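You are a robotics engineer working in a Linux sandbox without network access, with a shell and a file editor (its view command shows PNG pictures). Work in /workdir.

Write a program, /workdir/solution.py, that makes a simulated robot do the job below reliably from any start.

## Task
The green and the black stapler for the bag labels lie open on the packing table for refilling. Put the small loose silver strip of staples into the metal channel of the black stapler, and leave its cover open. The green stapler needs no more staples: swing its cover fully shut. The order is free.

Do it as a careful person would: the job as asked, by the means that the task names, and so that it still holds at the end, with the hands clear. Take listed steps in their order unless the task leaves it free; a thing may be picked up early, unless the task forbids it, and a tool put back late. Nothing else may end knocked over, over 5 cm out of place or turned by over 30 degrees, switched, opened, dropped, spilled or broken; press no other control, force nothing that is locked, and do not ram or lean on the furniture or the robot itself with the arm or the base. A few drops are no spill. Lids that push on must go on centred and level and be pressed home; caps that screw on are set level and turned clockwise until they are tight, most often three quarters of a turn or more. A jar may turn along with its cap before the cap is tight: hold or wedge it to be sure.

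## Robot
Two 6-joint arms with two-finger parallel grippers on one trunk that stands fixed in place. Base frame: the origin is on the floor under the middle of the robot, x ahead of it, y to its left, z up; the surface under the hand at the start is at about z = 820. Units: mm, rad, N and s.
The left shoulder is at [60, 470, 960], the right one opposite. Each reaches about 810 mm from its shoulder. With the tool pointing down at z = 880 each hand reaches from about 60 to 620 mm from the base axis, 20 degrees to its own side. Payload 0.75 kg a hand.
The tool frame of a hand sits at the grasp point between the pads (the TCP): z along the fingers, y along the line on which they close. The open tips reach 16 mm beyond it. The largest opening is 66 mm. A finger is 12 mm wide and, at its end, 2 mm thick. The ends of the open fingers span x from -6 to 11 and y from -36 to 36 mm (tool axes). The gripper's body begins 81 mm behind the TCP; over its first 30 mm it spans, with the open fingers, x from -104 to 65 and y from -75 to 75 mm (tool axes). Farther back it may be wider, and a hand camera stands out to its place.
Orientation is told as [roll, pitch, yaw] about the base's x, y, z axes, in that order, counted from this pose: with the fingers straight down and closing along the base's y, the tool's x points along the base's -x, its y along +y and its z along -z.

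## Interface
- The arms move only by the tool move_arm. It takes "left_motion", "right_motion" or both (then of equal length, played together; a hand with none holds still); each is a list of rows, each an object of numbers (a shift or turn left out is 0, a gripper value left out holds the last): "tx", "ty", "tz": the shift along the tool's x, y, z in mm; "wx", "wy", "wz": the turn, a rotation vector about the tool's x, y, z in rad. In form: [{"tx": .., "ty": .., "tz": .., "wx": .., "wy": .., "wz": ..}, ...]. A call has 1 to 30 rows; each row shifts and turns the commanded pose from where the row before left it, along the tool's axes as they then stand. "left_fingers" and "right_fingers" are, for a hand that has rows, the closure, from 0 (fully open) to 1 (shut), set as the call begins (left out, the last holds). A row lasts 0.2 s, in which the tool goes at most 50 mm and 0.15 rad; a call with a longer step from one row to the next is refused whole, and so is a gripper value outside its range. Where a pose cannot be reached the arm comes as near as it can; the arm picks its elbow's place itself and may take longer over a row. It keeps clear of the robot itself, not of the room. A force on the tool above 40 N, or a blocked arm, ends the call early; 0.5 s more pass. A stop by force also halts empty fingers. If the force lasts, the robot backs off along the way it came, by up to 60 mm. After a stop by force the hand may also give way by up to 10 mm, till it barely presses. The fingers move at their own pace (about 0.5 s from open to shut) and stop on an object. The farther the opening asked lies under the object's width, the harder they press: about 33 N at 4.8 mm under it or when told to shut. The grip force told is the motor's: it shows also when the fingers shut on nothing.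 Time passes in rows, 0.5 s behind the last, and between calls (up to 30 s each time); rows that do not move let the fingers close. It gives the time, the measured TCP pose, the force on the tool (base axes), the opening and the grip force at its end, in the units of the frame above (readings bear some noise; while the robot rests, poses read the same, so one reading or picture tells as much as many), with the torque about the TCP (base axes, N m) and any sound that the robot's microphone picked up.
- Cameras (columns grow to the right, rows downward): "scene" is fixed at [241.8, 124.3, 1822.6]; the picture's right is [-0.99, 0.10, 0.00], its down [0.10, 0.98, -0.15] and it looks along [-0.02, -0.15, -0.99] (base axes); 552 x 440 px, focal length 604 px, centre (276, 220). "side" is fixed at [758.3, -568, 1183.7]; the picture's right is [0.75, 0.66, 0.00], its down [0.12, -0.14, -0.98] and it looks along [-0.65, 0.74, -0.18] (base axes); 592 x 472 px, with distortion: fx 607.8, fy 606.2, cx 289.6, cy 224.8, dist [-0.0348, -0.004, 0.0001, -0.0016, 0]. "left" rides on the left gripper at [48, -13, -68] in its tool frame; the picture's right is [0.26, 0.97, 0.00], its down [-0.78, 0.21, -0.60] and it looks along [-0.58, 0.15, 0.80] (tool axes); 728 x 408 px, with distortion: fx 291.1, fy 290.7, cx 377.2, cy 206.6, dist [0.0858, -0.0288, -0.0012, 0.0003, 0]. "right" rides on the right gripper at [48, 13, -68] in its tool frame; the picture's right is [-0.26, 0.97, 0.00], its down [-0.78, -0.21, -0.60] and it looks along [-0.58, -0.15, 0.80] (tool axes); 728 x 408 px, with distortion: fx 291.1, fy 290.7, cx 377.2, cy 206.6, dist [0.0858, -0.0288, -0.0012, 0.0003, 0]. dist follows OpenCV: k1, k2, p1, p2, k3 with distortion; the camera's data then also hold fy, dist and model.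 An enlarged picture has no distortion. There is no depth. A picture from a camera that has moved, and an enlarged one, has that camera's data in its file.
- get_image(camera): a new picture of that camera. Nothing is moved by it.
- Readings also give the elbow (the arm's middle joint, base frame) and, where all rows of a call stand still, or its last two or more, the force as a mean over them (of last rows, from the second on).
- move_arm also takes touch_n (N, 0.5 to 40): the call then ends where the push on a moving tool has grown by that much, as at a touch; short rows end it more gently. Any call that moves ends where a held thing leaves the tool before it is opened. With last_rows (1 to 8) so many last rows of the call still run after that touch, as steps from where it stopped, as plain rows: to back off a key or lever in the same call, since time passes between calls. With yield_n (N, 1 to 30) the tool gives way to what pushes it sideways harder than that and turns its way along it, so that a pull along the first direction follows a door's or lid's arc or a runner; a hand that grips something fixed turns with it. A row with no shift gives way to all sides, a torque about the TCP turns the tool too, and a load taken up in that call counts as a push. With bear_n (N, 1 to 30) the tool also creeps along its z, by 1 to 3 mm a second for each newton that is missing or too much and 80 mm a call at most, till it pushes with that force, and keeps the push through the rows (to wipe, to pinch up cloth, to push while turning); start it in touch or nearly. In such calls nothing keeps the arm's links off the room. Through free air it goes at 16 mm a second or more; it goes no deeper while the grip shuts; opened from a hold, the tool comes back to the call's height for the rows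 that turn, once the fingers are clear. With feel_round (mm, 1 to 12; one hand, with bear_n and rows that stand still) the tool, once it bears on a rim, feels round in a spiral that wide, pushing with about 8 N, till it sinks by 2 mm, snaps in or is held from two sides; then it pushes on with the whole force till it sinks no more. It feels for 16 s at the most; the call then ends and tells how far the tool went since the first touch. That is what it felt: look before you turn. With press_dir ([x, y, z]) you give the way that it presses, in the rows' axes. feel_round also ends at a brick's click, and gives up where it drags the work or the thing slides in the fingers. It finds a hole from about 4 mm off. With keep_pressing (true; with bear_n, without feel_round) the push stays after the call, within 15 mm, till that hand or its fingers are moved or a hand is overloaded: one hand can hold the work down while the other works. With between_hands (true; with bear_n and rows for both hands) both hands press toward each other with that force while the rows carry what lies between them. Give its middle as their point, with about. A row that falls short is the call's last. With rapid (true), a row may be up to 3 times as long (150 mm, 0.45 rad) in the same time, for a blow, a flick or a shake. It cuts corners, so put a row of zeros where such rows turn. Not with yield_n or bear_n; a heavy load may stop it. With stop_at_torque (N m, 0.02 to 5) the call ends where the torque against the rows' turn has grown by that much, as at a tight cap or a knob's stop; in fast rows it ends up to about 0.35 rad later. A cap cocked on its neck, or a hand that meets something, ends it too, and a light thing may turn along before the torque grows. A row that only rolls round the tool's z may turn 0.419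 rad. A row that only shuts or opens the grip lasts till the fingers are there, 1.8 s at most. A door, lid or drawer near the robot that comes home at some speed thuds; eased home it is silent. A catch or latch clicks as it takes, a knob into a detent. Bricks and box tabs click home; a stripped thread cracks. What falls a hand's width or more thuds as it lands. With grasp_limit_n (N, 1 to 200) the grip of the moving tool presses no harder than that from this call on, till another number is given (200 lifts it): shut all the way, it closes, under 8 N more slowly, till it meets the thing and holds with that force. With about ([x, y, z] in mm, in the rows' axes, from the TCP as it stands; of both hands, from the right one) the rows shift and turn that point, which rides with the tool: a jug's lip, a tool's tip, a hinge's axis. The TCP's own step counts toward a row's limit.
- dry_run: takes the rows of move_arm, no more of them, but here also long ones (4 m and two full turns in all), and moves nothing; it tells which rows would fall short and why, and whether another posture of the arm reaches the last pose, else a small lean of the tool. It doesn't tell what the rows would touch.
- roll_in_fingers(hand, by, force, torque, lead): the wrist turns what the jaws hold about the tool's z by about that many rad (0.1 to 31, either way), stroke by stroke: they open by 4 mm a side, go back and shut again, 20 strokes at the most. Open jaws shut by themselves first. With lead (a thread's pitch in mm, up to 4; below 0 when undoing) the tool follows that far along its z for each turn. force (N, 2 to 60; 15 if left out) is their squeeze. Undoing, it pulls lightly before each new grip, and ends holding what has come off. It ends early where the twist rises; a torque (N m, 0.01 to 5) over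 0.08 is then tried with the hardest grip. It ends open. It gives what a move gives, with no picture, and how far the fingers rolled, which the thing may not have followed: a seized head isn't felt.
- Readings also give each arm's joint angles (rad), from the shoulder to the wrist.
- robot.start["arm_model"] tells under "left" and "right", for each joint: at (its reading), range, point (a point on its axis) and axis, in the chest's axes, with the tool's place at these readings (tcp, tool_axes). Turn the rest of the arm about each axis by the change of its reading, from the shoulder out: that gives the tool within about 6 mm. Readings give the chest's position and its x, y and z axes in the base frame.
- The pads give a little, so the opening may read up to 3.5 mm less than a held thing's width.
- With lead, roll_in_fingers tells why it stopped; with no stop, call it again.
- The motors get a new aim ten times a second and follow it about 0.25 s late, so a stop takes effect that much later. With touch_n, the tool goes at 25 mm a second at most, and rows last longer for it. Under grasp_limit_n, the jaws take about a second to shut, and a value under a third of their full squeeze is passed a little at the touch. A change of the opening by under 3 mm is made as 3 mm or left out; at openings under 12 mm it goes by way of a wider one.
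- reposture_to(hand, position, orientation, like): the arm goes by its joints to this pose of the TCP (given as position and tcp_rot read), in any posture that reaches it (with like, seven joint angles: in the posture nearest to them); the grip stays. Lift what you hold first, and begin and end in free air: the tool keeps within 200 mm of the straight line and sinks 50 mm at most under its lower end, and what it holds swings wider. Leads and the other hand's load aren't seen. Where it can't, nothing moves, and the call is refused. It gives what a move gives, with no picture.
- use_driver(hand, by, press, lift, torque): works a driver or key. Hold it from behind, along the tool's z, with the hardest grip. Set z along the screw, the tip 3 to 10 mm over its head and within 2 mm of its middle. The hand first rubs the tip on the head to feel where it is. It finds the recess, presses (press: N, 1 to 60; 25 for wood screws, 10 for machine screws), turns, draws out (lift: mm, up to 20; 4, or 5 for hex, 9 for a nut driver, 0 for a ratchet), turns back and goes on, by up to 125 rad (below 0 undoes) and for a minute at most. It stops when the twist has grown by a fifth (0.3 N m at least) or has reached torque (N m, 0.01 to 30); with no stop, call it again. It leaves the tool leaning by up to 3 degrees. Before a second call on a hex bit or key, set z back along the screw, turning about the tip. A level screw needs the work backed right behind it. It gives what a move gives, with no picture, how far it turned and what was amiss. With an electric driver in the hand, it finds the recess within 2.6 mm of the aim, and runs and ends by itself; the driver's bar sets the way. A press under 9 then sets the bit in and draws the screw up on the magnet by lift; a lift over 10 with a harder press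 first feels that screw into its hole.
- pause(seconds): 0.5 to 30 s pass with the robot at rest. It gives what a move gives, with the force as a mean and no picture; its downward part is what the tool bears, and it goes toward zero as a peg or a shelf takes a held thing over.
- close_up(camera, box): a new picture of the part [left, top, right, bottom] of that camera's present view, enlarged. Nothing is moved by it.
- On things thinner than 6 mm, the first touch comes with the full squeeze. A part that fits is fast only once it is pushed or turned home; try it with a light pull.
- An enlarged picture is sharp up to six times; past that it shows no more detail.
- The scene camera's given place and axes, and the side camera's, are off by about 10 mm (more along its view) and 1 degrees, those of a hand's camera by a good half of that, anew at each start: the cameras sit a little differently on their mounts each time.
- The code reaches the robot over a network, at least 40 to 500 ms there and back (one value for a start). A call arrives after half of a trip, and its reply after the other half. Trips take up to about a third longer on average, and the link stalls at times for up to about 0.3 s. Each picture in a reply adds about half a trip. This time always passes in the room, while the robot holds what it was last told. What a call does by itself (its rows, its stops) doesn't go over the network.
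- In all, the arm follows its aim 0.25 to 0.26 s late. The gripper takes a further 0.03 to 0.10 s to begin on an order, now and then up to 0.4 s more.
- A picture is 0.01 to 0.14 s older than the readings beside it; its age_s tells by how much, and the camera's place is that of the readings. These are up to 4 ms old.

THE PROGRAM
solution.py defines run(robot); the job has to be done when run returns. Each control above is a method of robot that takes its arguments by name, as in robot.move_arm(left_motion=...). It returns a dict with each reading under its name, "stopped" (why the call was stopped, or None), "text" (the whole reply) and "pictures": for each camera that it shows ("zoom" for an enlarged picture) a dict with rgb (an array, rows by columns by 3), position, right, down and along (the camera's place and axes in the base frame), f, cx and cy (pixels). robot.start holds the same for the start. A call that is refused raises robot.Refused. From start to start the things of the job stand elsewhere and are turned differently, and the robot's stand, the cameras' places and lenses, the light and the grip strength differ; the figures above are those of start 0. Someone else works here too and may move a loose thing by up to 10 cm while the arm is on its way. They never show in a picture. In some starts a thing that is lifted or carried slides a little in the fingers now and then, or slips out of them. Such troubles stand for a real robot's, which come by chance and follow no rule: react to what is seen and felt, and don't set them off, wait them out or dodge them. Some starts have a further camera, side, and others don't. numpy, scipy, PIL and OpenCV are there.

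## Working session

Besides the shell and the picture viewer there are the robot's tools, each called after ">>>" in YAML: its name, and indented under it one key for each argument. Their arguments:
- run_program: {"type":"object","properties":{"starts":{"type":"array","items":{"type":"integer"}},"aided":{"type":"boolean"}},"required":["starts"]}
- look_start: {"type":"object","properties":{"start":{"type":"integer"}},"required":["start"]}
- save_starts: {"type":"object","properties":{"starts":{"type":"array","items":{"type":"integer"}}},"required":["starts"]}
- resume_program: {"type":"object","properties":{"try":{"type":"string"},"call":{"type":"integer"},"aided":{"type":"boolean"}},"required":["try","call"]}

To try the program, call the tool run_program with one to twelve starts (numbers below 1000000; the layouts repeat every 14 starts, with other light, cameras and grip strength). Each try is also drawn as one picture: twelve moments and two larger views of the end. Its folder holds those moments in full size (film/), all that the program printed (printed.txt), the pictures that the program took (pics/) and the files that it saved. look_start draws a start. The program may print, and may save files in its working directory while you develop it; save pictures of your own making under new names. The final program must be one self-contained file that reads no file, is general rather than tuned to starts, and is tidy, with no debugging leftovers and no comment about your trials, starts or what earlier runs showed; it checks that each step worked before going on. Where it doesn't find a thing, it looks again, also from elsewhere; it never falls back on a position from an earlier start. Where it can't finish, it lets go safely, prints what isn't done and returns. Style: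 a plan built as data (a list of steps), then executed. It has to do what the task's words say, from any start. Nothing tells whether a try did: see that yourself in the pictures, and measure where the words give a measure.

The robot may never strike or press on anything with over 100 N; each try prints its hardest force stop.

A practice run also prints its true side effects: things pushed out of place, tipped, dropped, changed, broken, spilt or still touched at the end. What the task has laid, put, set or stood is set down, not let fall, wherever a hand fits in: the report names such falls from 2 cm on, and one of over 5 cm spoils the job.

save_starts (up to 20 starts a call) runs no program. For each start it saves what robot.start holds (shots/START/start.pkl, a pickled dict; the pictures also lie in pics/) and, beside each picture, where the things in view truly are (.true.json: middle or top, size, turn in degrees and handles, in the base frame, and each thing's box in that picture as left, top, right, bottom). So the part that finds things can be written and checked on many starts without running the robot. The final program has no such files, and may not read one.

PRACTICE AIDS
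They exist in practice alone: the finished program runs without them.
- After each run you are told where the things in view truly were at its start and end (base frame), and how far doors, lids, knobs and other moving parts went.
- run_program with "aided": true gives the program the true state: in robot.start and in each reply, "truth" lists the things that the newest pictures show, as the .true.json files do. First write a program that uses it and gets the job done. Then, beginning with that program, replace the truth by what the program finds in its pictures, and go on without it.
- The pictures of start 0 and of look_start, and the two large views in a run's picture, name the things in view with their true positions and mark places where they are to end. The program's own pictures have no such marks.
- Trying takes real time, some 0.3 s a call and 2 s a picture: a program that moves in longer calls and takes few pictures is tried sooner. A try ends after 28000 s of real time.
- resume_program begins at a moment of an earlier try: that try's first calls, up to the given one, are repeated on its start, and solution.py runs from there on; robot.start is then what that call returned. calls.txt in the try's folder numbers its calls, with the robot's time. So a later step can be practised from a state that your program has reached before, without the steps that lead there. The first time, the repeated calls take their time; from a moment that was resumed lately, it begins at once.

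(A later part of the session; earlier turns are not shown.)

View /workdir/view/m.png

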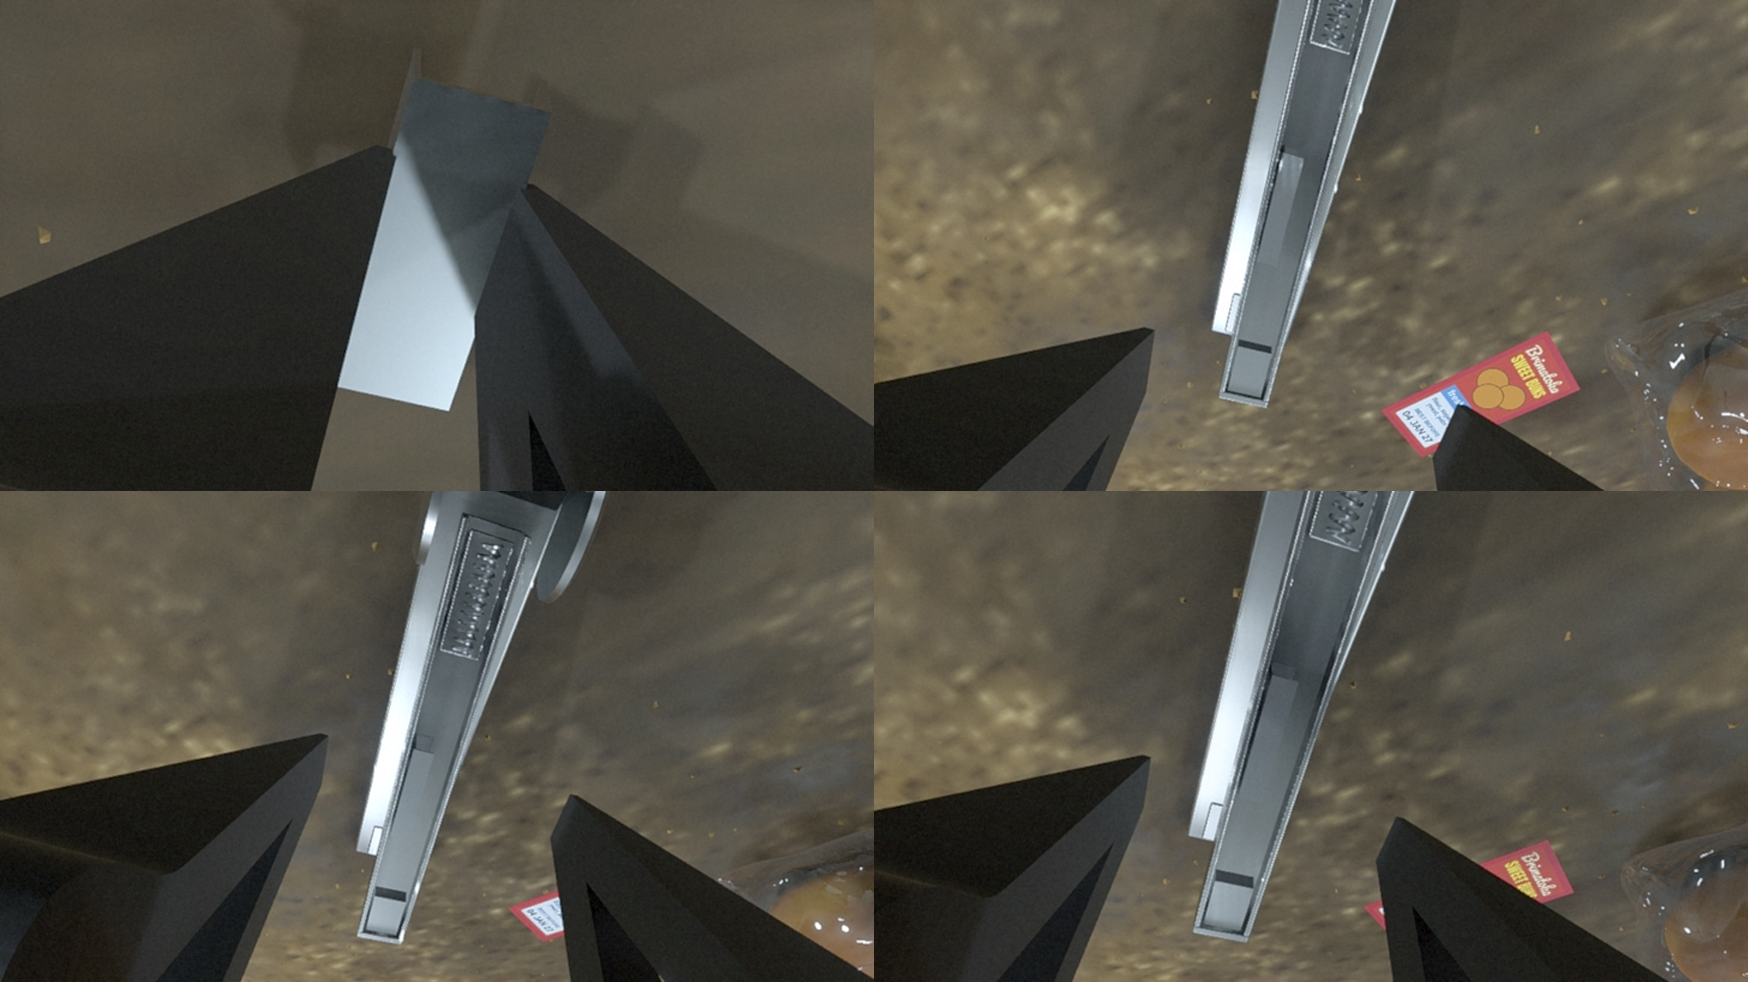

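```bash
cd /workdir && for d in runs/0[1-3]*; do [ -f $d/printed.txt ] && grep -H "left the tool\|don't hold" $d/printed.txt | sed 's/runs\///; s/\/printed.txt//' | cut -c1-120; done; ls -d runs/0[1-3]* | wc -l; cat src/t_tumble.py src/t_gonly.py; grep -h "left the tool" runs/0*/dev.txt | cut -c1-70
```

```text
017_start13:setback the left arm was stopped in row 4 (left hand): the held thing left the tool
017_start5:setback the left arm was stopped in row 3 (left hand): the held thing left the tool
017_start7:setback the left arm was stopped in row 3 (left hand): the held thing left the tool
019_start13:carry_strip: the left arm was stopped in row 10 (left hand): the held thing left the tool
019_start5:carry_strip: the left arm was stopped in row 13 (left hand): the held thing left the tool
024_start17:right_strip: the left arm was stopped in row 15 (left hand): the held thing left the tool
024_start17:right_strip: the fingers don't hold the strip
030_start53:carry_strip: the left arm was stopped in row 27 (left hand): the held thing left the tool
032_start64:carry_strip: the left arm was stopped in row 25 (left hand): the held thing left the tool
033_start60:carry_strip: the left arm was stopped in row 26 (left hand): the held thing left the tool
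58

def upset(job):
    """Practice only: lays the strip on its side, to try the righting."""
    job.clearing = job.find_clearing()
    place, crosswise = job.clearing
    note('clearing', place[:3, 3], np.degrees(turn_of(place)), np.degrees(turn_of(crosswise)))
    for _ in range(4):
        track = job.tracks[STRIP]
        offset = inverse(track.frame) @ place
        yaw = min(BY_ENDS, key=lambda angle: abs(wrapped(angle - turn_of(offset)[2])))
        try:
            if np.linalg.norm(offset[:3, 3]) < 30 and abs(wrapped(yaw - turn_of(offset)[2])) < 0.3:
                job.tumble_strip(yaw)
                return
            way = job.choose_grasp(BY_SIDES) or job.choose_grasp(BY_ENDS)
            job.take_strip(way)
            job.set_down(place if way[0] in BY_ENDS else crosswise)
        except Setback as e:
            note('SETBACK upset', e); job.let_go(job.left)
        job.find_strip()

def run(robot):
    job = Job(robot)
    attempt(robot, [(job.survey, job.left, BLACK_STAPLER), (job.inspect_channel,), (job.find_strip,), (upset, job)])
    task = make_plan(job)[1]
    for _ in range(3):
        if not attempt(robot, task.steps, task.done):
            attempt(robot, [(job.let_go, task.hand)])
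        if task.done():
            break
    attempt(robot, [(job.park, task.hand)])
    print(task.done())
_plan = make_plan
def make_plan(job): return _plan(job)[:1]
    mv t=51.9 p=[395.5  72.3 869.3] F=[ 5.  -4.7  0.5] op=0.0 elbow=1.
    STOP t=92.5 p=[271.6 257.2 837.6] F=1 op=0.0 elbow=2.27 lag=[0 0 0
SETBACK the left arm was stopped in row 4 (left hand): the held thing 
    STOP t=113.8 p=[365.6 211.  836.6] F=1 op=0.0 elbow=1.82 lag=[0 0 
SETBACK the left arm was stopped in row 3 (left hand): the held thing 
    STOP t=87.0 p=[365.   83.3 836.5] F=14 op=0.0 elbow=1.35 lag=[0 0 
SETBACK the left arm was stopped in row 3 (left hand): the held thing 
    STOP t=116.5 p=[282.9 405.8 836.2] F=5 op=0.0 elbow=2.47 lag=[0 0 
SETBACK the left arm was stopped in row 4 (left hand): the held thing 
    STOP t=146.3 p=[284.3 406.  835.1] F=5 op=0.0 elbow=2.46 lag=[0 0 
SETBACK the left arm was stopped in row 3 (left hand): the held thing 
    STOP t=83.3 p=[362.8 272.1 838. ] F=4 op=0.0 elbow=2.01 lag=[0 0 0
SETBACK the left arm was stopped in row 4 (left hand): the held thing 
    STOP t=164.6 p=[312.5 233.  844. ] F=2 op=0.0 elbow=2.17 lag=[0 0 
SETBACK carry_strip the left arm was stopped in row 10 (left hand): th
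    STOP t=153.4 p=[395.8  90.4 857.7] F=2 op=0.0 elbow=1.59 lag=[0 0 
SETBACK carry_strip the left arm was stopped in row 13 (left hand): th
    STOP t=341.1 p=[276.8 242.8 828.1] F=2 op=0.0 elbow=2.40 lag=[0 0 
SETBACK tumble_strip the left arm was stopped in row 15 (left hand): t
    STOP t=79.4 p=[412.  166.7 855.6] F=2 op=0.0 elbow=1.63 lag=[0 0 0
SETBACK set_down the left arm was stopped in row 15 (left hand): the h
SETBACK upset the left arm was stopped in row 15 (left hand): the held
    STOP t=145.7 p=[433.4  12.6 867. ] F=12 op=0.0 elbow=1.15 lag=[0 0
SETBACK carry_strip the left arm was stopped in row 27 (left hand): th
    STOP t=164.7 p=[382.2  29.  865.2] F=1 op=0.0 elbow=1.35 lag=[0 0 
SETBACK carry_strip the left arm was stopped in row 26 (left hand): th
```

```bash
cd /workdir && cp -r src old/src_033
```

```text
(no output)
```

>>> run_program:
  starts: [67,68,69,70,71,72,73,74,75,76,77,78]

```text
start 67: the program ran to its end; ended at 223 s after 152 calls; force stops 0; side effects: none; picture: runs/034_start67/film.png
truly, at the start (base frame, mm): staple strip middle [294.0, 229.0, 822.0], turned -141.0 degrees; black stapler staple channel top [432.0, -22.0, 848.0], turned -45.0 degrees; green stapler cover middle [350.0, -170.0, 865.0], turned to 125.0 degrees (shut 4.0, open 125.0); green stapler magazine middle [415.0, -235.0, 843.0], turned to 14.0 degrees (shut 14.0, open 0.0); green stapler middle [412.0, -232.0, 835.0], turned -45.0 degrees; black stapler magazine middle [422.0, -12.0, 845.0], turned to 14.0 degrees (shut 14.0, open 0.0); sweet bun middle [610.0, 492.0, 839.0]; sweet bun middle [603.0, 550.0, 839.0]; black stapler cover middle [345.0, 65.0, 872.0], turned to 125.0 degrees (shut 4.0, open 125.0); paper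 label middle [536.0, 318.0, 820.0], its own corners [[502.0, 315.0, 820.0], [517.0, 290.0, 820.0], [570.0, 321.0, 820.0], [555.0, 346.0, 820.0]], 100% lying open; black stapler middle [419.0, -9.0, 835.0], turned -45.0 degrees; paper label middle [540.0, 300.0, 820.0], its own corners [[507.0, 292.0, 820.0], [526.0, 269.0, 820.0], [573.0, 308.0, 820.0], [554.0, 331.0, 821.0]], 100% lying open; sweet bun middle [547.0, 669.0, 839.0]; paper label middle [532.0, 272.0, 820.0], its own corners [[525.0, 306.0, 821.0], [501.0, 287.0, 820.0], [539.0, 238.0, 820.0], [563.0, 257.0, 820.0]], 100% lying open; paper label middle [548.0, 276.0, 821.0], its own corners [[552.0, 242.0, 821.0], [577.0, 258.0, 821.0], [544.0, 310.0, 821.0], [519.0, 294.0, 821.0]], 100% lying open; sweet bun middle [666.0, 497.0, 839.0]
truly, at the end (base frame, mm): staple strip middle [423.0, -14.0, 847.0], turned 136.0 degrees; black stapler staple channel top [432.0, -22.0, 848.0], turned -45.0 degrees; green stapler cover middle [423.0, -236.0, 863.0], turned to 4.5 degrees (shut 4.0, open 125.0); sweet bun middle [547.0, 669.0, 839.0]; sweet bun middle [603.0, 550.0, 839.0]; green stapler magazine middle [428.0, -241.0, 843.0], turned to 14.0 degrees (shut 14.0, open 0.0); sweet bun middle [610.0, 492.0, 839.0]; paper label middle [536.0, 318.0, 820.0], its own corners [[502.0, 315.0, 820.0], [517.0, 290.0, 820.0], [570.0, 321.0, 820.0], [555.0, 346.0, 820.0]], 100% lying open; green stapler middle [425.0, -238.0, 835.0], turned -48.0 degrees; sweet bun middle [604.0, 670.0, 839.0]; paper label middle [540.0, 300.0, 820.0], its own corners [[507.0, 292.0, 820.0], [526.0, 269.0, 820.0], [573.0, 308.0, 820.0], [554.0, 331.0, 821.0]], 100% lying open; open film bag middle [576.0, 727.0, 835.0]
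truly, parts that move: green stapler cover turns from 4 (shut) to 125 (open) degrees: 125 at the start, 4.5 to 125 on the way, 4.5 at the end; green stapler magazine turns from 14 (shut) to 0 (open) degrees: 14 at the start, 14 to 14 on the way, 14 at the end; black stapler magazine turns from 14 (shut) to 0 (open) degrees: 14 at the start, 13.6 to 14 on the way, 14 at the end; black stapler cover turns from 4 (shut) to 125 (open) degrees: 125 at the start, 125 to 125 on the way, 125 at the end; staple drawer slides from 0 (shut) to 300 (open) mm: 0 at the start, 0 to 0 on the way, 0 at the end
review_cover: the green stapler isn't in sight
Done: shut the green stapler
Done: put the strip into the black stapler

start 68: the program ran to its end; ended at 188 s after 117 calls; force stops 0; side effects: none; picture: runs/034_start68/film.png
truly, at the start (base frame, mm): staple strip middle [447.0, 35.0, 822.0], turned -135.0 degrees; black stapler staple channel top [432.0, -22.0, 848.0], turned -45.0 degrees; green stapler cover middle [350.0, -170.0, 865.0], turned to 125.0 degrees (shut 4.0, open 125.0); green stapler magazine middle [415.0, -235.0, 843.0], turned to 14.0 degrees (shut 14.0, open 0.0); green stapler middle [412.0, -232.0, 835.0], turned -45.0 degrees; sweet bun middle [610.0, 492.0, 839.0]; sweet bun middle [603.0, 550.0, 839.0]; paper label middle [536.0, 318.0, 820.0], its own corners [[502.0, 315.0, 820.0], [517.0, 290.0, 820.0], [570.0, 321.0, 820.0], [555.0, 346.0, 820.0]], 100% lying open; paper label middle [540.0, 300.0, 820.0], its own corners [[507.0, 292.0, 820.0], [526.0, 269.0, 820.0], [573.0, 308.0, 820.0], [554.0, 331.0, 821.0]], 100% lying open; sweet bun middle [547.0, 669.0, 839.0]; paper label middle [532.0, 272.0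, 820.0], its own corners [[525.0, 306.0, 821.0], [501.0, 287.0, 820.0], [539.0, 238.0, 820.0], [563.0, 257.0, 820.0]], 100% lying open; black stapler magazine middle [422.0, -12.0, 845.0], turned to 14.0 degrees (shut 14.0, open 0.0); paper label middle [548.0, 276.0, 821.0], its own corners [[552.0, 242.0, 821.0], [577.0, 258.0, 821.0], [544.0, 310.0, 821.0], [519.0, 294.0, 821.0]], 100% lying open; sweet bun middle [666.0, 497.0, 839.0]; open film bag middle [664.0, 527.0, 835.0]; paper label middle [568.0, 282.0, 820.0], its own corners [[568.0, 248.0, 820.0], [595.0, 261.0, 820.0], [568.0, 316.0, 821.0], [541.0, 303.0, 821.0]], 100% lying open
truly, at the end (base frame, mm): staple strip middle [420.0, -9.0, 846.0], turned -45.0 degrees; black stapler staple channel top [432.0, -22.0, 848.0], turned -45.0 degrees; green stapler cover middle [413.0, -224.0, 863.0], turned to 4.5 degrees (shut 4.0, open 125.0); sweet bun middle [547.0, 669.0, 839.0]; sweet bun middle [603.0, 550.0, 839.0]; sweet bun middle [610.0, 492.0, 839.0]; green stapler magazine middle [417.0, -228.0, 843.0], turned to 14.0 degrees (shut 14.0, open 0.0); sweet bun middle [546.0, 727.0, 839.0]; paper label middle [536.0, 318.0, 820.0], its own corners [[502.0, 315.0, 820.0], [517.0, 290.0, 820.0], [570.0, 321.0, 820.0], [555.0, 346.0, 820.0]], 100% lying open; label drawer middle [462.0, 610.0, 725.0], slid to 0.0 (shut 0.0, open 300.0); green stapler middle [414.0, -225.0, 835.0], turned -48.0 degrees; sweet bun middle [604.0, 670.0, 839.0]; paper label middle [540.0, 300.0, 820.0], its own corners [[507.0, 292.0, 820.0], [526.0, 269.0, 820.0], [573.0, 308.0, 820.0], [554.0, 331.0, 821.0]], 100% lying open; open film bag middle [576.0, 727.0, 835.0]
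truly, parts that move: green stapler cover turns from 4 (shut) to 125 (open) degrees: 125 at the start, 4.5 to 125 on the way, 4.5 at the end; green stapler magazine turns from 14 (shut) to 0 (open) degrees: 14 at the start, 14 to 14 on the way, 14 at the end; black stapler magazine turns from 14 (shut) to 0 (open) degrees: 14 at the start, 14 to 14 on the way, 14 at the end; black stapler cover turns from 4 (shut) to 125 (open) degrees: 125 at the start, 125 to 125 on the way, 125 at the end; label drawer slides from 0 (shut) to 300 (open) mm: 0 at the start, 0 to 0 on the way, 0 at the end; staple drawer slides from 0 (shut) to 300 (open) mm: 0 at the start, 0 to 0 on the way, 0 at the end
Done: shut the green stapler
Done: put the strip into the black stapler

start 69: the program ran to its end; ended at 186 s after 130 calls; force stops 0; side effects: none; picture: runs/034_start69/film.png
truly, at the start (base frame, mm): staple strip middle [266.0, 259.0, 822.0], turned -109.0 degrees; black stapler staple channel top [382.0, 28.0, 848.0], turned -45.0 degrees; green stapler cover middle [300.0, -120.0, 865.0], turned to 125.0 degrees (shut 4.0, open 125.0); black stapler cover middle [295.0, 115.0, 872.0], turned to 125.0 degrees (shut 4.0, open 125.0); black stapler magazine middle [372.0, 38.0, 845.0], turned to 14.0 degrees (shut 14.0, open 0.0); black stapler middle [369.0, 41.0, 835.0], turned -45.0 degrees; green stapler magazine middle [365.0, -185.0, 843.0], turned to 14.0 degrees (shut 14.0, open 0.0); green stapler middle [362.0, -182.0, 835.0], turned -45.0 degrees; paper label middle [482.0, 48.0, 820.0], its own corners [[470.0, 16.0, 820.0], [500.0, 19.0, 820.0], [494.0, 80.0, 820.0], [464.0, 77.0, 820.0]], 100% lying open; sweet bun middle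 [514.0, 131.0, 839.0]; sweet bun middle [513.0, 188.0, 838.0]; sweet bun middle [571.0, 129.0, 839.0]; open film bag middle [571.0, 158.0, 835.0]; sweet bun middle [571.0, 187.0, 839.0]; paper label middle [493.0, 305.0, 821.0], its own corners [[492.0, 339.0, 821.0], [465.0, 325.0, 821.0], [494.0, 271.0, 820.0], [521.0, 285.0, 820.0]], 100% lying open; paper label middle [482.0, 322.0, 820.0], its own corners [[475.0, 356.0, 821.0], [451.0, 337.0, 820.0], [489.0, 288.0, 820.0], [513.0, 307.0, 820.0]], 100% lying open
truly, at the end (base frame, mm): staple strip middle [377.0, 32.0, 849.0], turned 136.0 degrees; black stapler staple channel top [382.0, 29.0, 848.0], turned -45.0 degrees; green stapler cover middle [359.0, -177.0, 863.0], turned to 4.5 degrees (shut 4.0, open 125.0); paper label middle [486.0, 368.0, 820.0], its own corners [[452.0, 365.0, 820.0], [467.0, 340.0, 820.0], [520.0, 371.0, 820.0], [505.0, 396.0, 820.0]], 100% lying open; sweet bun middle [560.0, 542.0, 839.0]; paper label middle [490.0, 350.0, 820.0], its own corners [[457.0, 342.0, 820.0], [476.0, 319.0, 820.0], [523.0, 358.0, 820.0], [504.0, 381.0, 821.0]], 100% lying open; paper label middle [482.0, 322.0, 820.0], its own corners [[475.0, 356.0, 821.0], [451.0, 337.0, 820.0], [489.0, 288.0, 820.0], [513.0, 307.0, 820.0]], 100% lying open; paper label middle [498.0, 326.0, 821.0], its own corners [[502.0, 292.0, 821.0], [527.0, 308.0, 821.0], [494.0, 360.0, 821.0], [469.0, 344.0, 821.0]], 100% lying open; paper label middle [518.0, 332.0, 820.0], its own corners [[518.0, 298.0, 820.0], [545.0, 311.0, 820.0], [518.0, 366.0, 821.0], [491.0, 353.0, 821.0]], 100% lying open; paper label middle [493.0, 305.0, 821.0], its own corners [[492.0, 339.0, 821.0], [465.0, 325.0, 821.0], [494.0, 271.0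, 820.0], [521.0, 285.0, 820.0]], 100% lying open; paper label middle [508.0, 296.0, 821.0], its own corners [[475.0, 285.0, 821.0], [496.0, 264.0, 820.0], [541.0, 307.0, 820.0], [520.0, 328.0, 821.0]], 100% lying open; open film bag middle [614.0, 577.0, 835.0]; foil wrapper middle [418.0, -514.0, 708.0], its own corners [[369.0, -487.0, 700.0], [379.0, -553.0, 700.0], [467.0, -535.0, 701.0], [459.0, -477.0, 700.0]], 90% lying open; paper label middle [526.0, 278.0, 821.0], its own corners [[493.0, 270.0, 821.0], [512.0, 247.0, 820.0], [559.0, 286.0, 820.0], [540.0, 309.0, 821.0]], 100% lying open; green stapler magazine middle [363.0, -181.0, 843.0], turned to 14.0 degrees (shut 14.0, open 0.0); labelled bun bag middle [588.0, -322.0, 856.0], turned -120.0 degrees
truly, parts that move: green stapler cover turns from 4 (shut) to 125 (open) degrees: 125 at the start, 4.5 to 125 on the way, 4.5 at the end; black stapler cover turns from 4 (shut) to 125 (open) degrees: 125 at the start, 125 to 125 on the way, 125 at the end; black stapler magazine turns from 14 (shut) to 0 (open) degrees: 14 at the start, 13.9 to 14 on the way, 14 at the end; green stapler magazine turns from 14 (shut) to 0 (open) degrees: 14 at the start, 14 to 14 on the way, 14 at the end; staple drawer slides from 0 (shut) to 300 (open) mm: 0 at the start, 0 to 0 on the way, 0 at the end
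Done: shut the green stapler
Done: put the strip into the black stapler

start 70: the program ran to its end; ended at 189 s after 131 calls; force stops 0; side effects: none; picture: runs/034_start70/film.png
truly, at the start (base frame, mm): staple strip middle [419.0, 202.0, 822.0], turned 165.0 degrees; black stapler staple channel top [382.0, 28.0, 848.0], turned -45.0 degrees; green stapler cover middle [300.0, -120.0, 865.0], turned to 125.0 degrees (shut 4.0, open 125.0); black stapler cover middle [295.0, 115.0, 872.0], turned to 125.0 degrees (shut 4.0, open 125.0); green stapler magazine middle [365.0, -185.0, 843.0], turned to 14.0 degrees (shut 14.0, open 0.0); black stapler magazine middle [372.0, 38.0, 845.0], turned to 14.0 degrees (shut 14.0, open 0.0); green stapler middle [362.0, -182.0, 835.0], turned -45.0 degrees; black stapler middle [369.0, 41.0, 835.0], turned -45.0 degrees; paper label middle [482.0, 48.0, 820.0], its own corners [[470.0, 16.0, 820.0], [500.0, 19.0, 820.0], [494.0, 80.0, 820.0], [464.0, 77.0, 820.0]], 100% lying open; sweet bun middle [514.0, 131.0, 839.0]; sweet bun middle [513.0, 188.0, 838.0]; sweet bun middle [571.0, 129.0, 839.0]; labelled bun bag middle [588.0, -322.0, 856.0], turned -120.0 degrees; open film bag middle [571.0, 157.0, 835.0]; sweet bun middle [571.0, 187.0, 839.0]; labelled bun bag middle [688.0, -255.0, 948.0], turned 5.0 degrees
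truly, at the end (base frame, mm): staple strip middle [361.0, 49.0, 843.0], turned 135.0 degrees; black stapler staple channel top [382.0, 28.0, 848.0], turned -45.0 degrees; green stapler cover middle [355.0, -175.0, 863.0], turned to 4.5 degrees (shut 4.0, open 125.0); paper label middle [486.0, 368.0, 820.0], its own corners [[452.0, 365.0, 820.0], [467.0, 339.0, 820.0], [520.0, 370.0, 820.0], [505.0, 396.0, 820.0]], 100% lying open; sweet bun middle [560.0, 542.0, 839.0]; sweet bun middle [553.0, 600.0, 839.0]; paper label middle [490.0, 350.0, 820.0], its own corners [[457.0, 341.0, 820.0], [476.0, 318.0, 820.0], [523.0, 358.0, 820.0], [504.0, 381.0, 821.0]], 100% lying open; sweet bun middle [497.0, 719.0, 839.0]; paper label middle [482.0, 322.0, 820.0], its own corners [[475.0, 356.0, 821.0], [451.0, 337.0, 820.0], [489.0, 288.0, 820.0], [513.0, 307.0, 820.0]], 100% lying open; paper label middle [498.0, 326.0, 821.0], its own corners [[502.0, 292.0, 821.0], [527.0, 308.0, 821.0], [494.0, 360.0, 821.0], [469.0, 344.0, 821.0]], 100% lying open; paper label middle [518.0, 332.0, 820.0], its own corners [[518.0, 297.0, 820.0], [545.0, 311.0, 820.0], [518.0, 366.0, 821.0], [491.0, 353.0, 821.0]], 100% lying open; paper label middle [493.0, 305.0, 821.0], its own corners [[492.0, 339.0, 821.0], [465.0, 325.0, 821.0], [494.0, 270.0, 820.0], [521.0, 285.0, 820.0]], 100% lying open; paper label middle [508.0, 296.0, 821.0], its own corners [[475.0, 285.0, 821.0], [496.0, 264.0, 820.0], [541.0, 307.0, 820.0], [520.0, 328.0, 821.0]], 100% lying open; open film bag middle [614.0, 577.0, 835.0]; sweet bun middle [497.0, 776.0, 839.0]; sweet bun middle [554.0, 720.0, 839.0]
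truly, parts that move: green stapler cover turns from 4 (shut) to 125 (open) degrees: 125 at the start, 4.5 to 125 on the way, 4.5 at the end; black stapler cover turns from 4 (shut) to 125 (open) degrees: 125 at the start, 125 to 125 on the way, 125 at the end; green stapler magazine turns from 14 (shut) to 0 (open) degrees: 14 at the start, 14 to 14 on the way, 14 at the end; black stapler magazine turns from 14 (shut) to 0 (open) degrees: 14 at the start, 13.4 to 14 on the way, 14 at the end
Done: shut the green stapler
Done: put the strip into the black stapler

start 71: the program ran to its end; ended at 223 s after 118 calls; force stops 0; side effects: none; picture: runs/034_start71/film.png
truly, at the start (base frame, mm): staple strip middle [232.0, 210.0, 822.0], turned -56.0 degrees; black stapler staple channel top [382.0, -72.0, 848.0], turned -45.0 degrees; green stapler cover middle [300.0, -220.0, 865.0], turned to 125.0 degrees (shut 4.0, open 125.0); green stapler magazine middle [365.0, -285.0, 843.0], turned to 14.0 degrees (shut 14.0, open 0.0); green stapler middle [362.0, -282.0, 835.0], turned -45.0 degrees; sweet bun middle [497.0, 619.0, 839.0]; sweet bun middle [553.0, 500.0, 839.0]; black stapler magazine middle [372.0, -62.0, 845.0], turned to 14.0 degrees (shut 14.0, open 0.0); sweet bun middle [560.0, 442.0, 839.0]; sweet bun middle [496.0, 677.0, 839.0]; black stapler middle [369.0, -59.0, 835.0], turned -45.0 degrees; black stapler cover middle [295.0, 15.0, 872.0], turned to 125.0 degrees (shut 4.0, open 125.0); paper label middle [486.0, 268.0, 820.0], its own corners [[452.0, 265.0, 820.0], [467.0, 240.0, 820.0], [520.0, 271.0, 820.0], [505.0, 296.0, 820.0]], 100% lying open; sweet bun middle [554.0, 620.0, 839.0]; open film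 bag middle [526.0, 677.0, 835.0]; paper label middle [490.0, 250.0, 820.0], its own corners [[457.0, 242.0, 820.0], [476.0, 219.0, 820.0], [523.0, 258.0, 820.0], [504.0, 281.0, 821.0]], 100% lying open
truly, at the end (base frame, mm): staple strip middle [376.0, -67.0, 849.0], turned -43.0 degrees; black stapler staple channel top [382.0, -72.0, 848.0], turned -45.0 degrees; green stapler cover middle [365.0, -281.0, 863.0], turned to 4.5 degrees (shut 4.0, open 125.0); green stapler magazine middle [369.0, -286.0, 843.0], turned to 14.0 degrees (shut 14.0, open 0.0); sweet bun middle [553.0, 500.0, 839.0]; sweet bun middle [560.0, 442.0, 839.0]; green stapler middle [366.0, -282.0, 835.0], turned -47.0 degrees; open film bag middle [526.0, 677.0, 835.0]; labelled bun bag middle [588.0, -422.0, 856.0], turned -120.0 degrees; sweet bun middle [609.0, 505.0, 838.0]; open film bag middle [614.0, 477.0, 835.0]; sweet bun middle [616.0, 447.0, 839.0]; paper label middle [486.0, 268.0, 820.0], its own corners [[452.0, 265.0, 820.0], [467.0, 240.0, 820.0], [520.0, 271.0, 820.0], [505.0, 296.0, 820.0]], 100% lying open; paper label middle [490.0, 250.0, 820.0], its own corners [[457.0, 242.0, 820.0], [476.0, 219.0, 820.0], [523.0, 258.0, 820.0], [504.0, 281.0, 821.0]], 100% lying open; foil wrapper middle [418.0, -614.0, 708.0], its own corners [[369.0, -587.0, 700.0], [379.0, -653.0, 700.0], [467.0, -635.0, 701.0], [459.0, -577.0, 700.0]], 90% lying open
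truly, parts that move: green stapler cover turns from 4 (shut) to 125 (open) degrees: 125 at the start, 4.5 to 125 on the way, 4.5 at the end; green stapler magazine turns from 14 (shut) to 0 (open) degrees: 14 at the start, 14 to 14 on the way, 14 at the end; black stapler magazine turns from 14 (shut) to 0 (open) degrees: 14 at the start, 14 to 14 on the way, 14 at the end; black stapler cover turns from 4 (shut) to 125 (open) degrees: 125 at the start, 125 to 125 on the way, 125 at the end; staple drawer slides from 0 (shut) to 300 (open) mm: 0 at the start, 0 to 0 on the way, 0 at the end
Done: shut the green stapler
Done: put the strip into the black stapler

start 72: the program ran to its end; ended at 204 s after 125 calls; force stops 0; side effects: none; picture: runs/034_start72/film.png
truly, at the start (base frame, mm): staple strip middle [319.0, 237.0, 822.0], turned -21.0 degrees; black stapler staple channel top [382.0, 28.0, 848.0], turned -45.0 degrees; green stapler cover middle [300.0, -120.0, 865.0], turned to 125.0 degrees (shut 4.0, open 125.0); black stapler cover middle [295.0, 115.0, 872.0], turned to 125.0 degrees (shut 4.0, open 125.0); green stapler magazine middle [365.0, -185.0, 843.0], turned to 14.0 degrees (shut 14.0, open 0.0); black stapler magazine middle [372.0, 38.0, 845.0], turned to 14.0 degrees (shut 14.0, open 0.0); green stapler middle [362.0, -182.0, 835.0], turned -45.0 degrees; black stapler middle [369.0, 41.0, 835.0], turned -45.0 degrees; paper label middle [482.0, 48.0, 820.0], its own corners [[470.0, 16.0, 820.0], [500.0, 19.0, 820.0], [494.0, 80.0, 820.0], [464.0, 77.0, 820.0]], 100% lying open; sweet bun middle [514.0, 131.0, 839.0]; sweet bun middle [513.0, 188.0, 838.0]; sweet bun middle [571.0, 129.0, 839.0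]; open film bag middle [571.0, 158.0, 835.0]; sweet bun middle [571.0, 187.0, 839.0]; paper label middle [493.0, 305.0, 821.0], its own corners [[492.0, 339.0, 821.0], [465.0, 325.0, 821.0], [494.0, 271.0, 820.0], [521.0, 285.0, 820.0]], 100% lying open; labelled bun bag middle [588.0, -322.0, 856.0], turned -120.0 degrees
truly, at the end (base frame, mm): staple strip middle [377.0, 34.0, 849.0], turned -45.0 degrees; black stapler staple channel top [382.0, 28.0, 848.0], turned -45.0 degrees; green stapler cover middle [364.0, -175.0, 863.0], turned to 4.5 degrees (shut 4.0, open 125.0); paper label middle [486.0, 368.0, 820.0], its own corners [[452.0, 365.0, 820.0], [467.0, 340.0, 820.0], [520.0, 371.0, 820.0], [505.0, 396.0, 820.0]], 100% lying open; sweet bun middle [560.0, 542.0, 839.0]; paper label middle [490.0, 350.0, 820.0], its own corners [[457.0, 342.0, 820.0], [476.0, 319.0, 820.0], [523.0, 358.0, 820.0], [504.0, 381.0, 821.0]], 100% lying open; paper label middle [482.0, 322.0, 820.0], its own corners [[475.0, 356.0, 821.0], [451.0, 337.0, 820.0], [489.0, 288.0, 820.0], [513.0, 307.0, 820.0]], 100% lying open; paper label middle [498.0, 326.0, 821.0], its own corners [[502.0, 292.0, 821.0], [527.0, 308.0, 821.0], [494.0, 360.0, 821.0], [469.0, 344.0, 821.0]], 100% lying open; paper label middle [518.0, 332.0, 820.0], its own corners [[518.0, 298.0, 820.0], [545.0, 311.0, 820.0], [518.0, 366.0, 821.0], [491.0, 353.0, 821.0]], 100% lying open; paper label middle [493.0, 305.0, 821.0], its own corners [[492.0, 339.0, 821.0], [465.0, 325.0, 821.0], [494.0, 271.0, 820.0], [521.0, 285.0, 820.0]], 100% lying open; sweet bun middle [616.0, 547.0, 839.0]; open film bag middle [614.0, 577.0, 835.0]; paper label middle [508.0, 296.0, 821.0], its own corners [[475.0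, 285.0, 821.0], [496.0, 264.0, 820.0], [541.0, 307.0, 820.0], [520.0, 328.0, 821.0]], 100% lying open; foil wrapper middle [418.0, -514.0, 708.0], its own corners [[369.0, -487.0, 700.0], [379.0, -553.0, 700.0], [467.0, -535.0, 701.0], [459.0, -477.0, 700.0]], 90% lying open; labelled bun bag middle [588.0, -322.0, 856.0], turned -120.0 degrees; green stapler magazine middle [368.0, -179.0, 843.0], turned to 14.0 degrees (shut 14.0, open 0.0)
truly, parts that move: green stapler cover turns from 4 (shut) to 125 (open) degrees: 125 at the start, 4.5 to 125 on the way, 4.5 at the end; black stapler cover turns from 4 (shut) to 125 (open) degrees: 125 at the start, 125 to 125 on the way, 125 at the end; green stapler magazine turns from 14 (shut) to 0 (open) degrees: 14 at the start, 14 to 14 on the way, 14 at the end; black stapler magazine turns from 14 (shut) to 0 (open) degrees: 14 at the start, 14 to 14 on the way, 14 at the end
Done: shut the green stapler
Done: put the strip into the black stapler

start 73: the program ran to its end; ended at 253 s after 174 calls; force stops 1, the hardest at 40 N; side effects: none; picture: runs/034_start73/film.png
truly, at the start (base frame, mm): staple strip middle [446.0, 44.0, 822.0], turned 143.0 degrees; black stapler staple channel top [432.0, -22.0, 848.0], turned -45.0 degrees; green stapler cover middle [350.0, -170.0, 865.0], turned to 125.0 degrees (shut 4.0, open 125.0); black stapler cover middle [345.0, 65.0, 872.0], turned to 125.0 degrees (shut 4.0, open 125.0); black stapler magazine middle [422.0, -12.0, 845.0], turned to 14.0 degrees (shut 14.0, open 0.0); black stapler middle [419.0, -9.0, 835.0], turned -45.0 degrees; green stapler magazine middle [415.0, -235.0, 843.0], turned to 14.0 degrees (shut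 14.0, open 0.0); green stapler middle [412.0, -232.0, 835.0], turned -45.0 degrees; paper label middle [532.0, -2.0, 820.0], its own corners [[520.0, -35.0, 820.0], [550.0, -31.0, 820.0], [544.0, 30.0, 820.0], [514.0, 27.0, 820.0]], 100% lying open; sweet bun middle [564.0, 81.0, 839.0]; sweet bun middle [563.0, 138.0, 838.0]; sweet bun middle [621.0, 79.0, 839.0]; open film bag middle [621.0, 107.0, 835.0]; paper label middle [543.0, 255.0, 821.0], its own corners [[542.0, 289.0, 821.0], [515.0, 275.0, 821.0], [544.0, 220.0, 820.0], [571.0, 235.0, 820.0]], 100% lying open; sweet bun middle [621.0, 137.0, 839.0]; paper label middle [532.0, 272.0, 820.0], its own corners [[525.0, 306.0, 821.0], [501.0, 287.0, 820.0], [539.0, 238.0, 820.0], [563.0, 257.0, 820.0]], 100% lying open
truly, at the end (base frame, mm): staple strip middle [432.0, -22.0, 850.0], turned 135.0 degrees; black stapler staple channel top [432.0, -22.0, 848.0], turned -45.0 degrees; green stapler cover middle [423.0, -217.0, 863.0], turned to 4.5 degrees (shut 4.0, open 125.0); green stapler magazine middle [427.0, -221.0, 843.0], turned to 14.0 degrees (shut 14.0, open 0.0); paper label middle [536.0, 318.0, 820.0], its own corners [[502.0, 315.0, 820.0], [517.0, 289.0, 820.0], [570.0, 320.0, 820.0], [555.0, 346.0, 820.0]], 100% lying open; paper label middle [540.0, 300.0, 820.0], its own corners [[507.0, 291.0, 820.0], [526.0, 268.0, 820.0], [573.0, 308.0, 820.0], [554.0, 331.0, 821.0]], 100% lying open; green stapler middle [424.0, -218.0, 835.0], turned -45.0 degrees
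truly, parts that move: green stapler cover turns from 4 (shut) to 125 (open) degrees: 125 at the start, 4.5 to 125 on the way, 4.5 at the end; black stapler cover turns from 4 (shut) to 125 (open) degrees: 125 at the start, 125 to 125 on the way, 125 at the end; black stapler magazine turns from 14 (shut) to 0 (open) degrees: 14 at the start, 14 to 14 on the way, 14 at the end; green stapler magazine turns from 14 (shut) to 0 (open) degrees: 14 at the start, 14 to 14 on the way, 14 at the end
pick_strip: the left arm was stopped in row 1 (left hand): the held thing left the tool
Done: shut the green stapler
Done: put the strip into the black stapler

start 74: the program ran to its end; ended at 213 s after 132 calls; force stops 0; side effects: none; picture: runs/034_start74/film.png
truly, at the start (base frame, mm): staple strip middle [343.0, 351.0, 822.0], turned -25.0 degrees; black stapler staple channel top [382.0, 28.0, 848.0], turned -45.0 degrees; green stapler cover middle [300.0, -120.0, 865.0], turned to 125.0 degrees (shut 4.0, open 125.0); black stapler cover middle [295.0, 115.0, 872.0], turned to 125.0 degrees (shut 4.0, open 125.0); black stapler magazine middle [372.0, 38.0, 845.0], turned to 14.0 degrees (shut 14.0, open 0.0); black stapler middle [369.0, 41.0, 835.0], turned -45.0 degrees; green stapler magazine middle [365.0, -185.0, 843.0], turned to 14.0 degrees (shut 14.0, open 0.0); green stapler middle [362.0, -182.0, 835.0], turned -45.0 degrees; paper label middle [482.0, 48.0, 820.0], its own corners [[470.0, 16.0, 820.0], [500.0, 19.0, 820.0], [494.0, 80.0, 820.0], [464.0, 77.0, 820.0]], 100% lying open; sweet bun middle [514.0, 131.0, 839.0]; sweet bun middle [513.0, 188.0, 838.0]; sweet bun middle [571.0, 129.0, 839.0]; open film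 bag middle [571.0, 157.0, 835.0]; sweet bun middle [571.0, 187.0, 839.0]; paper label middle [493.0, 305.0, 821.0], its own corners [[492.0, 339.0, 821.0], [465.0, 325.0, 821.0], [494.0, 270.0, 820.0], [521.0, 285.0, 820.0]], 100% lying open; paper label middle [482.0, 322.0, 820.0], its own corners [[475.0, 356.0, 821.0], [451.0, 337.0, 820.0], [489.0, 288.0, 820.0], [513.0, 307.0, 820.0]], 100% lying open
truly, at the end (base frame, mm): staple strip middle [376.0, 35.0, 848.0], turned -46.0 degrees; black stapler staple channel top [382.0, 28.0, 848.0], turned -45.0 degrees; green stapler cover middle [347.0, -170.0, 863.0], turned to 4.5 degrees (shut 4.0, open 125.0); sweet bun middle [560.0, 542.0, 839.0]; paper label middle [486.0, 368.0, 820.0], its own corners [[452.0, 365.0, 820.0], [467.0, 339.0, 820.0], [520.0, 370.0, 820.0], [505.0, 396.0, 820.0]], 100% lying open; sweet bun middle [553.0, 600.0, 839.0]; paper label middle [490.0, 350.0, 820.0], its own corners [[457.0, 341.0, 820.0], [476.0, 318.0, 820.0], [523.0, 358.0, 820.0], [504.0, 381.0, 821.0]], 100% lying open; sweet bun middle [497.0, 719.0, 839.0]; paper label middle [482.0, 322.0, 820.0], its own corners [[475.0, 356.0, 821.0], [451.0, 337.0, 820.0], [489.0, 288.0, 820.0], [513.0, 307.0, 820.0]], 100% lying open; paper label middle [498.0, 326.0, 821.0], its own corners [[502.0, 292.0, 821.0], [527.0, 308.0, 821.0], [494.0, 360.0, 821.0], [469.0, 344.0, 821.0]], 100% lying open; paper label middle [518.0, 332.0, 820.0], its own corners [[518.0, 297.0, 820.0], [545.0, 311.0, 820.0], [518.0, 366.0, 821.0], [491.0, 353.0, 821.0]], 100% lying open; paper label middle [493.0, 305.0, 821.0], its own corners [[492.0, 339.0, 821.0], [465.0, 325.0, 821.0], [494.0, 270.0, 820.0], [521.0, 285.0, 820.0]],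 100% lying open; open film bag middle [614.0, 577.0, 835.0]; sweet bun middle [616.0, 547.0, 839.0]; sweet bun middle [497.0, 776.0, 839.0]; sweet bun middle [609.0, 605.0, 838.0]
truly, parts that move: green stapler cover turns from 4 (shut) to 125 (open) degrees: 125 at the start, 4.5 to 125 on the way, 4.5 at the end; black stapler cover turns from 4 (shut) to 125 (open) degrees: 125 at the start, 125 to 125 on the way, 125 at the end; black stapler magazine turns from 14 (shut) to 0 (open) degrees: 14 at the start, 14 to 14 on the way, 14 at the end; green stapler magazine turns from 14 (shut) to 0 (open) degrees: 14 at the start, 14 to 14 on the way, 14 at the end
review_cover: the green stapler isn't where it was
Done: shut the green stapler
Done: put the strip into the black stapler

start 75: the program ran to its end; ended at 175 s after 118 calls; force stops 0; side effects: none; picture: runs/034_start75/film.png
truly, at the start (base frame, mm): staple strip middle [366.0, 218.0, 822.0], turned -89.0 degrees; black stapler staple channel top [382.0, 28.0, 848.0], turned -45.0 degrees; green stapler cover middle [300.0, -120.0, 865.0], turned to 125.0 degrees (shut 4.0, open 125.0); black stapler cover middle [295.0, 115.0, 872.0], turned to 125.0 degrees (shut 4.0, open 125.0); black stapler magazine middle [372.0, 38.0, 845.0], turned to 14.0 degrees (shut 14.0, open 0.0); black stapler middle [369.0, 41.0, 835.0], turned -45.0 degrees; green stapler magazine middle [365.0, -185.0, 843.0], turned to 14.0 degrees (shut 14.0, open 0.0); green stapler middle [362.0, -182.0, 835.0], turned -45.0 degrees; paper label middle [482.0, 48.0, 820.0], its own corners [[470.0, 16.0, 820.0], [500.0, 19.0, 820.0], [494.0, 80.0, 820.0], [464.0, 77.0, 820.0]], 100%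 lying open; sweet bun middle [514.0, 131.0, 839.0]; sweet bun middle [513.0, 188.0, 838.0]; sweet bun middle [571.0, 129.0, 839.0]; open film bag middle [571.0, 157.0, 835.0]; sweet bun middle [571.0, 187.0, 839.0]; paper label middle [532.0, 262.0, 821.0], its own corners [[498.0, 258.0, 821.0], [514.0, 233.0, 820.0], [566.0, 266.0, 820.0], [550.0, 291.0, 821.0]], 100% lying open; paper label middle [493.0, 305.0, 821.0], its own corners [[492.0, 339.0, 821.0], [465.0, 325.0, 821.0], [494.0, 270.0, 820.0], [521.0, 285.0, 820.0]], 100% lying open
truly, at the end (base frame, mm): staple strip middle [377.0, 25.0, 850.0], turned -45.0 degrees; black stapler staple channel top [379.0, 22.0, 848.0], turned -45.0 degrees; green stapler cover middle [347.0, -172.0, 863.0], turned to 4.5 degrees (shut 4.0, open 125.0); paper label middle [486.0, 368.0, 820.0], its own corners [[452.0, 365.0, 820.0], [467.0, 339.0, 820.0], [520.0, 370.0, 820.0], [505.0, 396.0, 820.0]], 100% lying open; sweet bun middle [560.0, 542.0, 839.0]; paper label middle [490.0, 350.0, 820.0], its own corners [[457.0, 341.0, 820.0], [476.0, 318.0, 820.0], [523.0, 358.0, 820.0], [504.0, 381.0, 821.0]], 100% lying open; paper label middle [482.0, 322.0, 820.0], its own corners [[475.0, 356.0, 821.0], [451.0, 337.0, 820.0], [489.0, 288.0, 820.0], [513.0, 307.0, 820.0]], 100% lying open; paper label middle [498.0, 326.0, 821.0], its own corners [[502.0, 292.0, 821.0], [527.0, 308.0, 821.0], [494.0, 360.0, 821.0], [469.0, 344.0, 821.0]], 100% lying open; paper label middle [518.0, 332.0, 820.0], its own corners [[518.0, 297.0, 820.0], [545.0, 311.0, 820.0], [518.0, 366.0, 821.0], [491.0, 353.0, 821.0]], 100% lying open; paper label middle [493.0, 305.0, 821.0], its own corners [[492.0, 339.0, 821.0], [465.0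, 325.0, 821.0], [494.0, 270.0, 820.0], [521.0, 285.0, 820.0]], 100% lying open; sweet bun middle [616.0, 547.0, 839.0]; open film bag middle [614.0, 577.0, 835.0]; foil wrapper middle [418.0, -514.0, 708.0], its own corners [[369.0, -487.0, 700.0], [379.0, -553.0, 700.0], [467.0, -535.0, 701.0], [459.0, -477.0, 700.0]], 90% lying open; paper label middle [508.0, 296.0, 821.0], its own corners [[475.0, 285.0, 821.0], [496.0, 264.0, 820.0], [541.0, 307.0, 820.0], [520.0, 328.0, 821.0]], 100% lying open; green stapler magazine middle [351.0, -176.0, 843.0], turned to 14.0 degrees (shut 14.0, open 0.0); paper label middle [526.0, 278.0, 821.0], its own corners [[493.0, 269.0, 821.0], [512.0, 246.0, 820.0], [559.0, 286.0, 820.0], [540.0, 309.0, 821.0]], 100% lying open
truly, parts that move: green stapler cover turns from 4 (shut) to 125 (open) degrees: 125 at the start, 4.5 to 125 on the way, 4.5 at the end; black stapler cover turns from 4 (shut) to 125 (open) degrees: 125 at the start, 125 to 125 on the way, 125 at the end; black stapler magazine turns from 14 (shut) to 0 (open) degrees: 14 at the start, 13.1 to 14 on the way, 14 at the end; green stapler magazine turns from 14 (shut) to 0 (open) degrees: 14 at the start, 14 to 14 on the way, 14 at the end
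Done: shut the green stapler
Done: put the strip into the black stapler

start 76: the program ran to its end; ended at 212 s after 133 calls; force stops 0; side effects: none; picture: runs/034_start76/film.png
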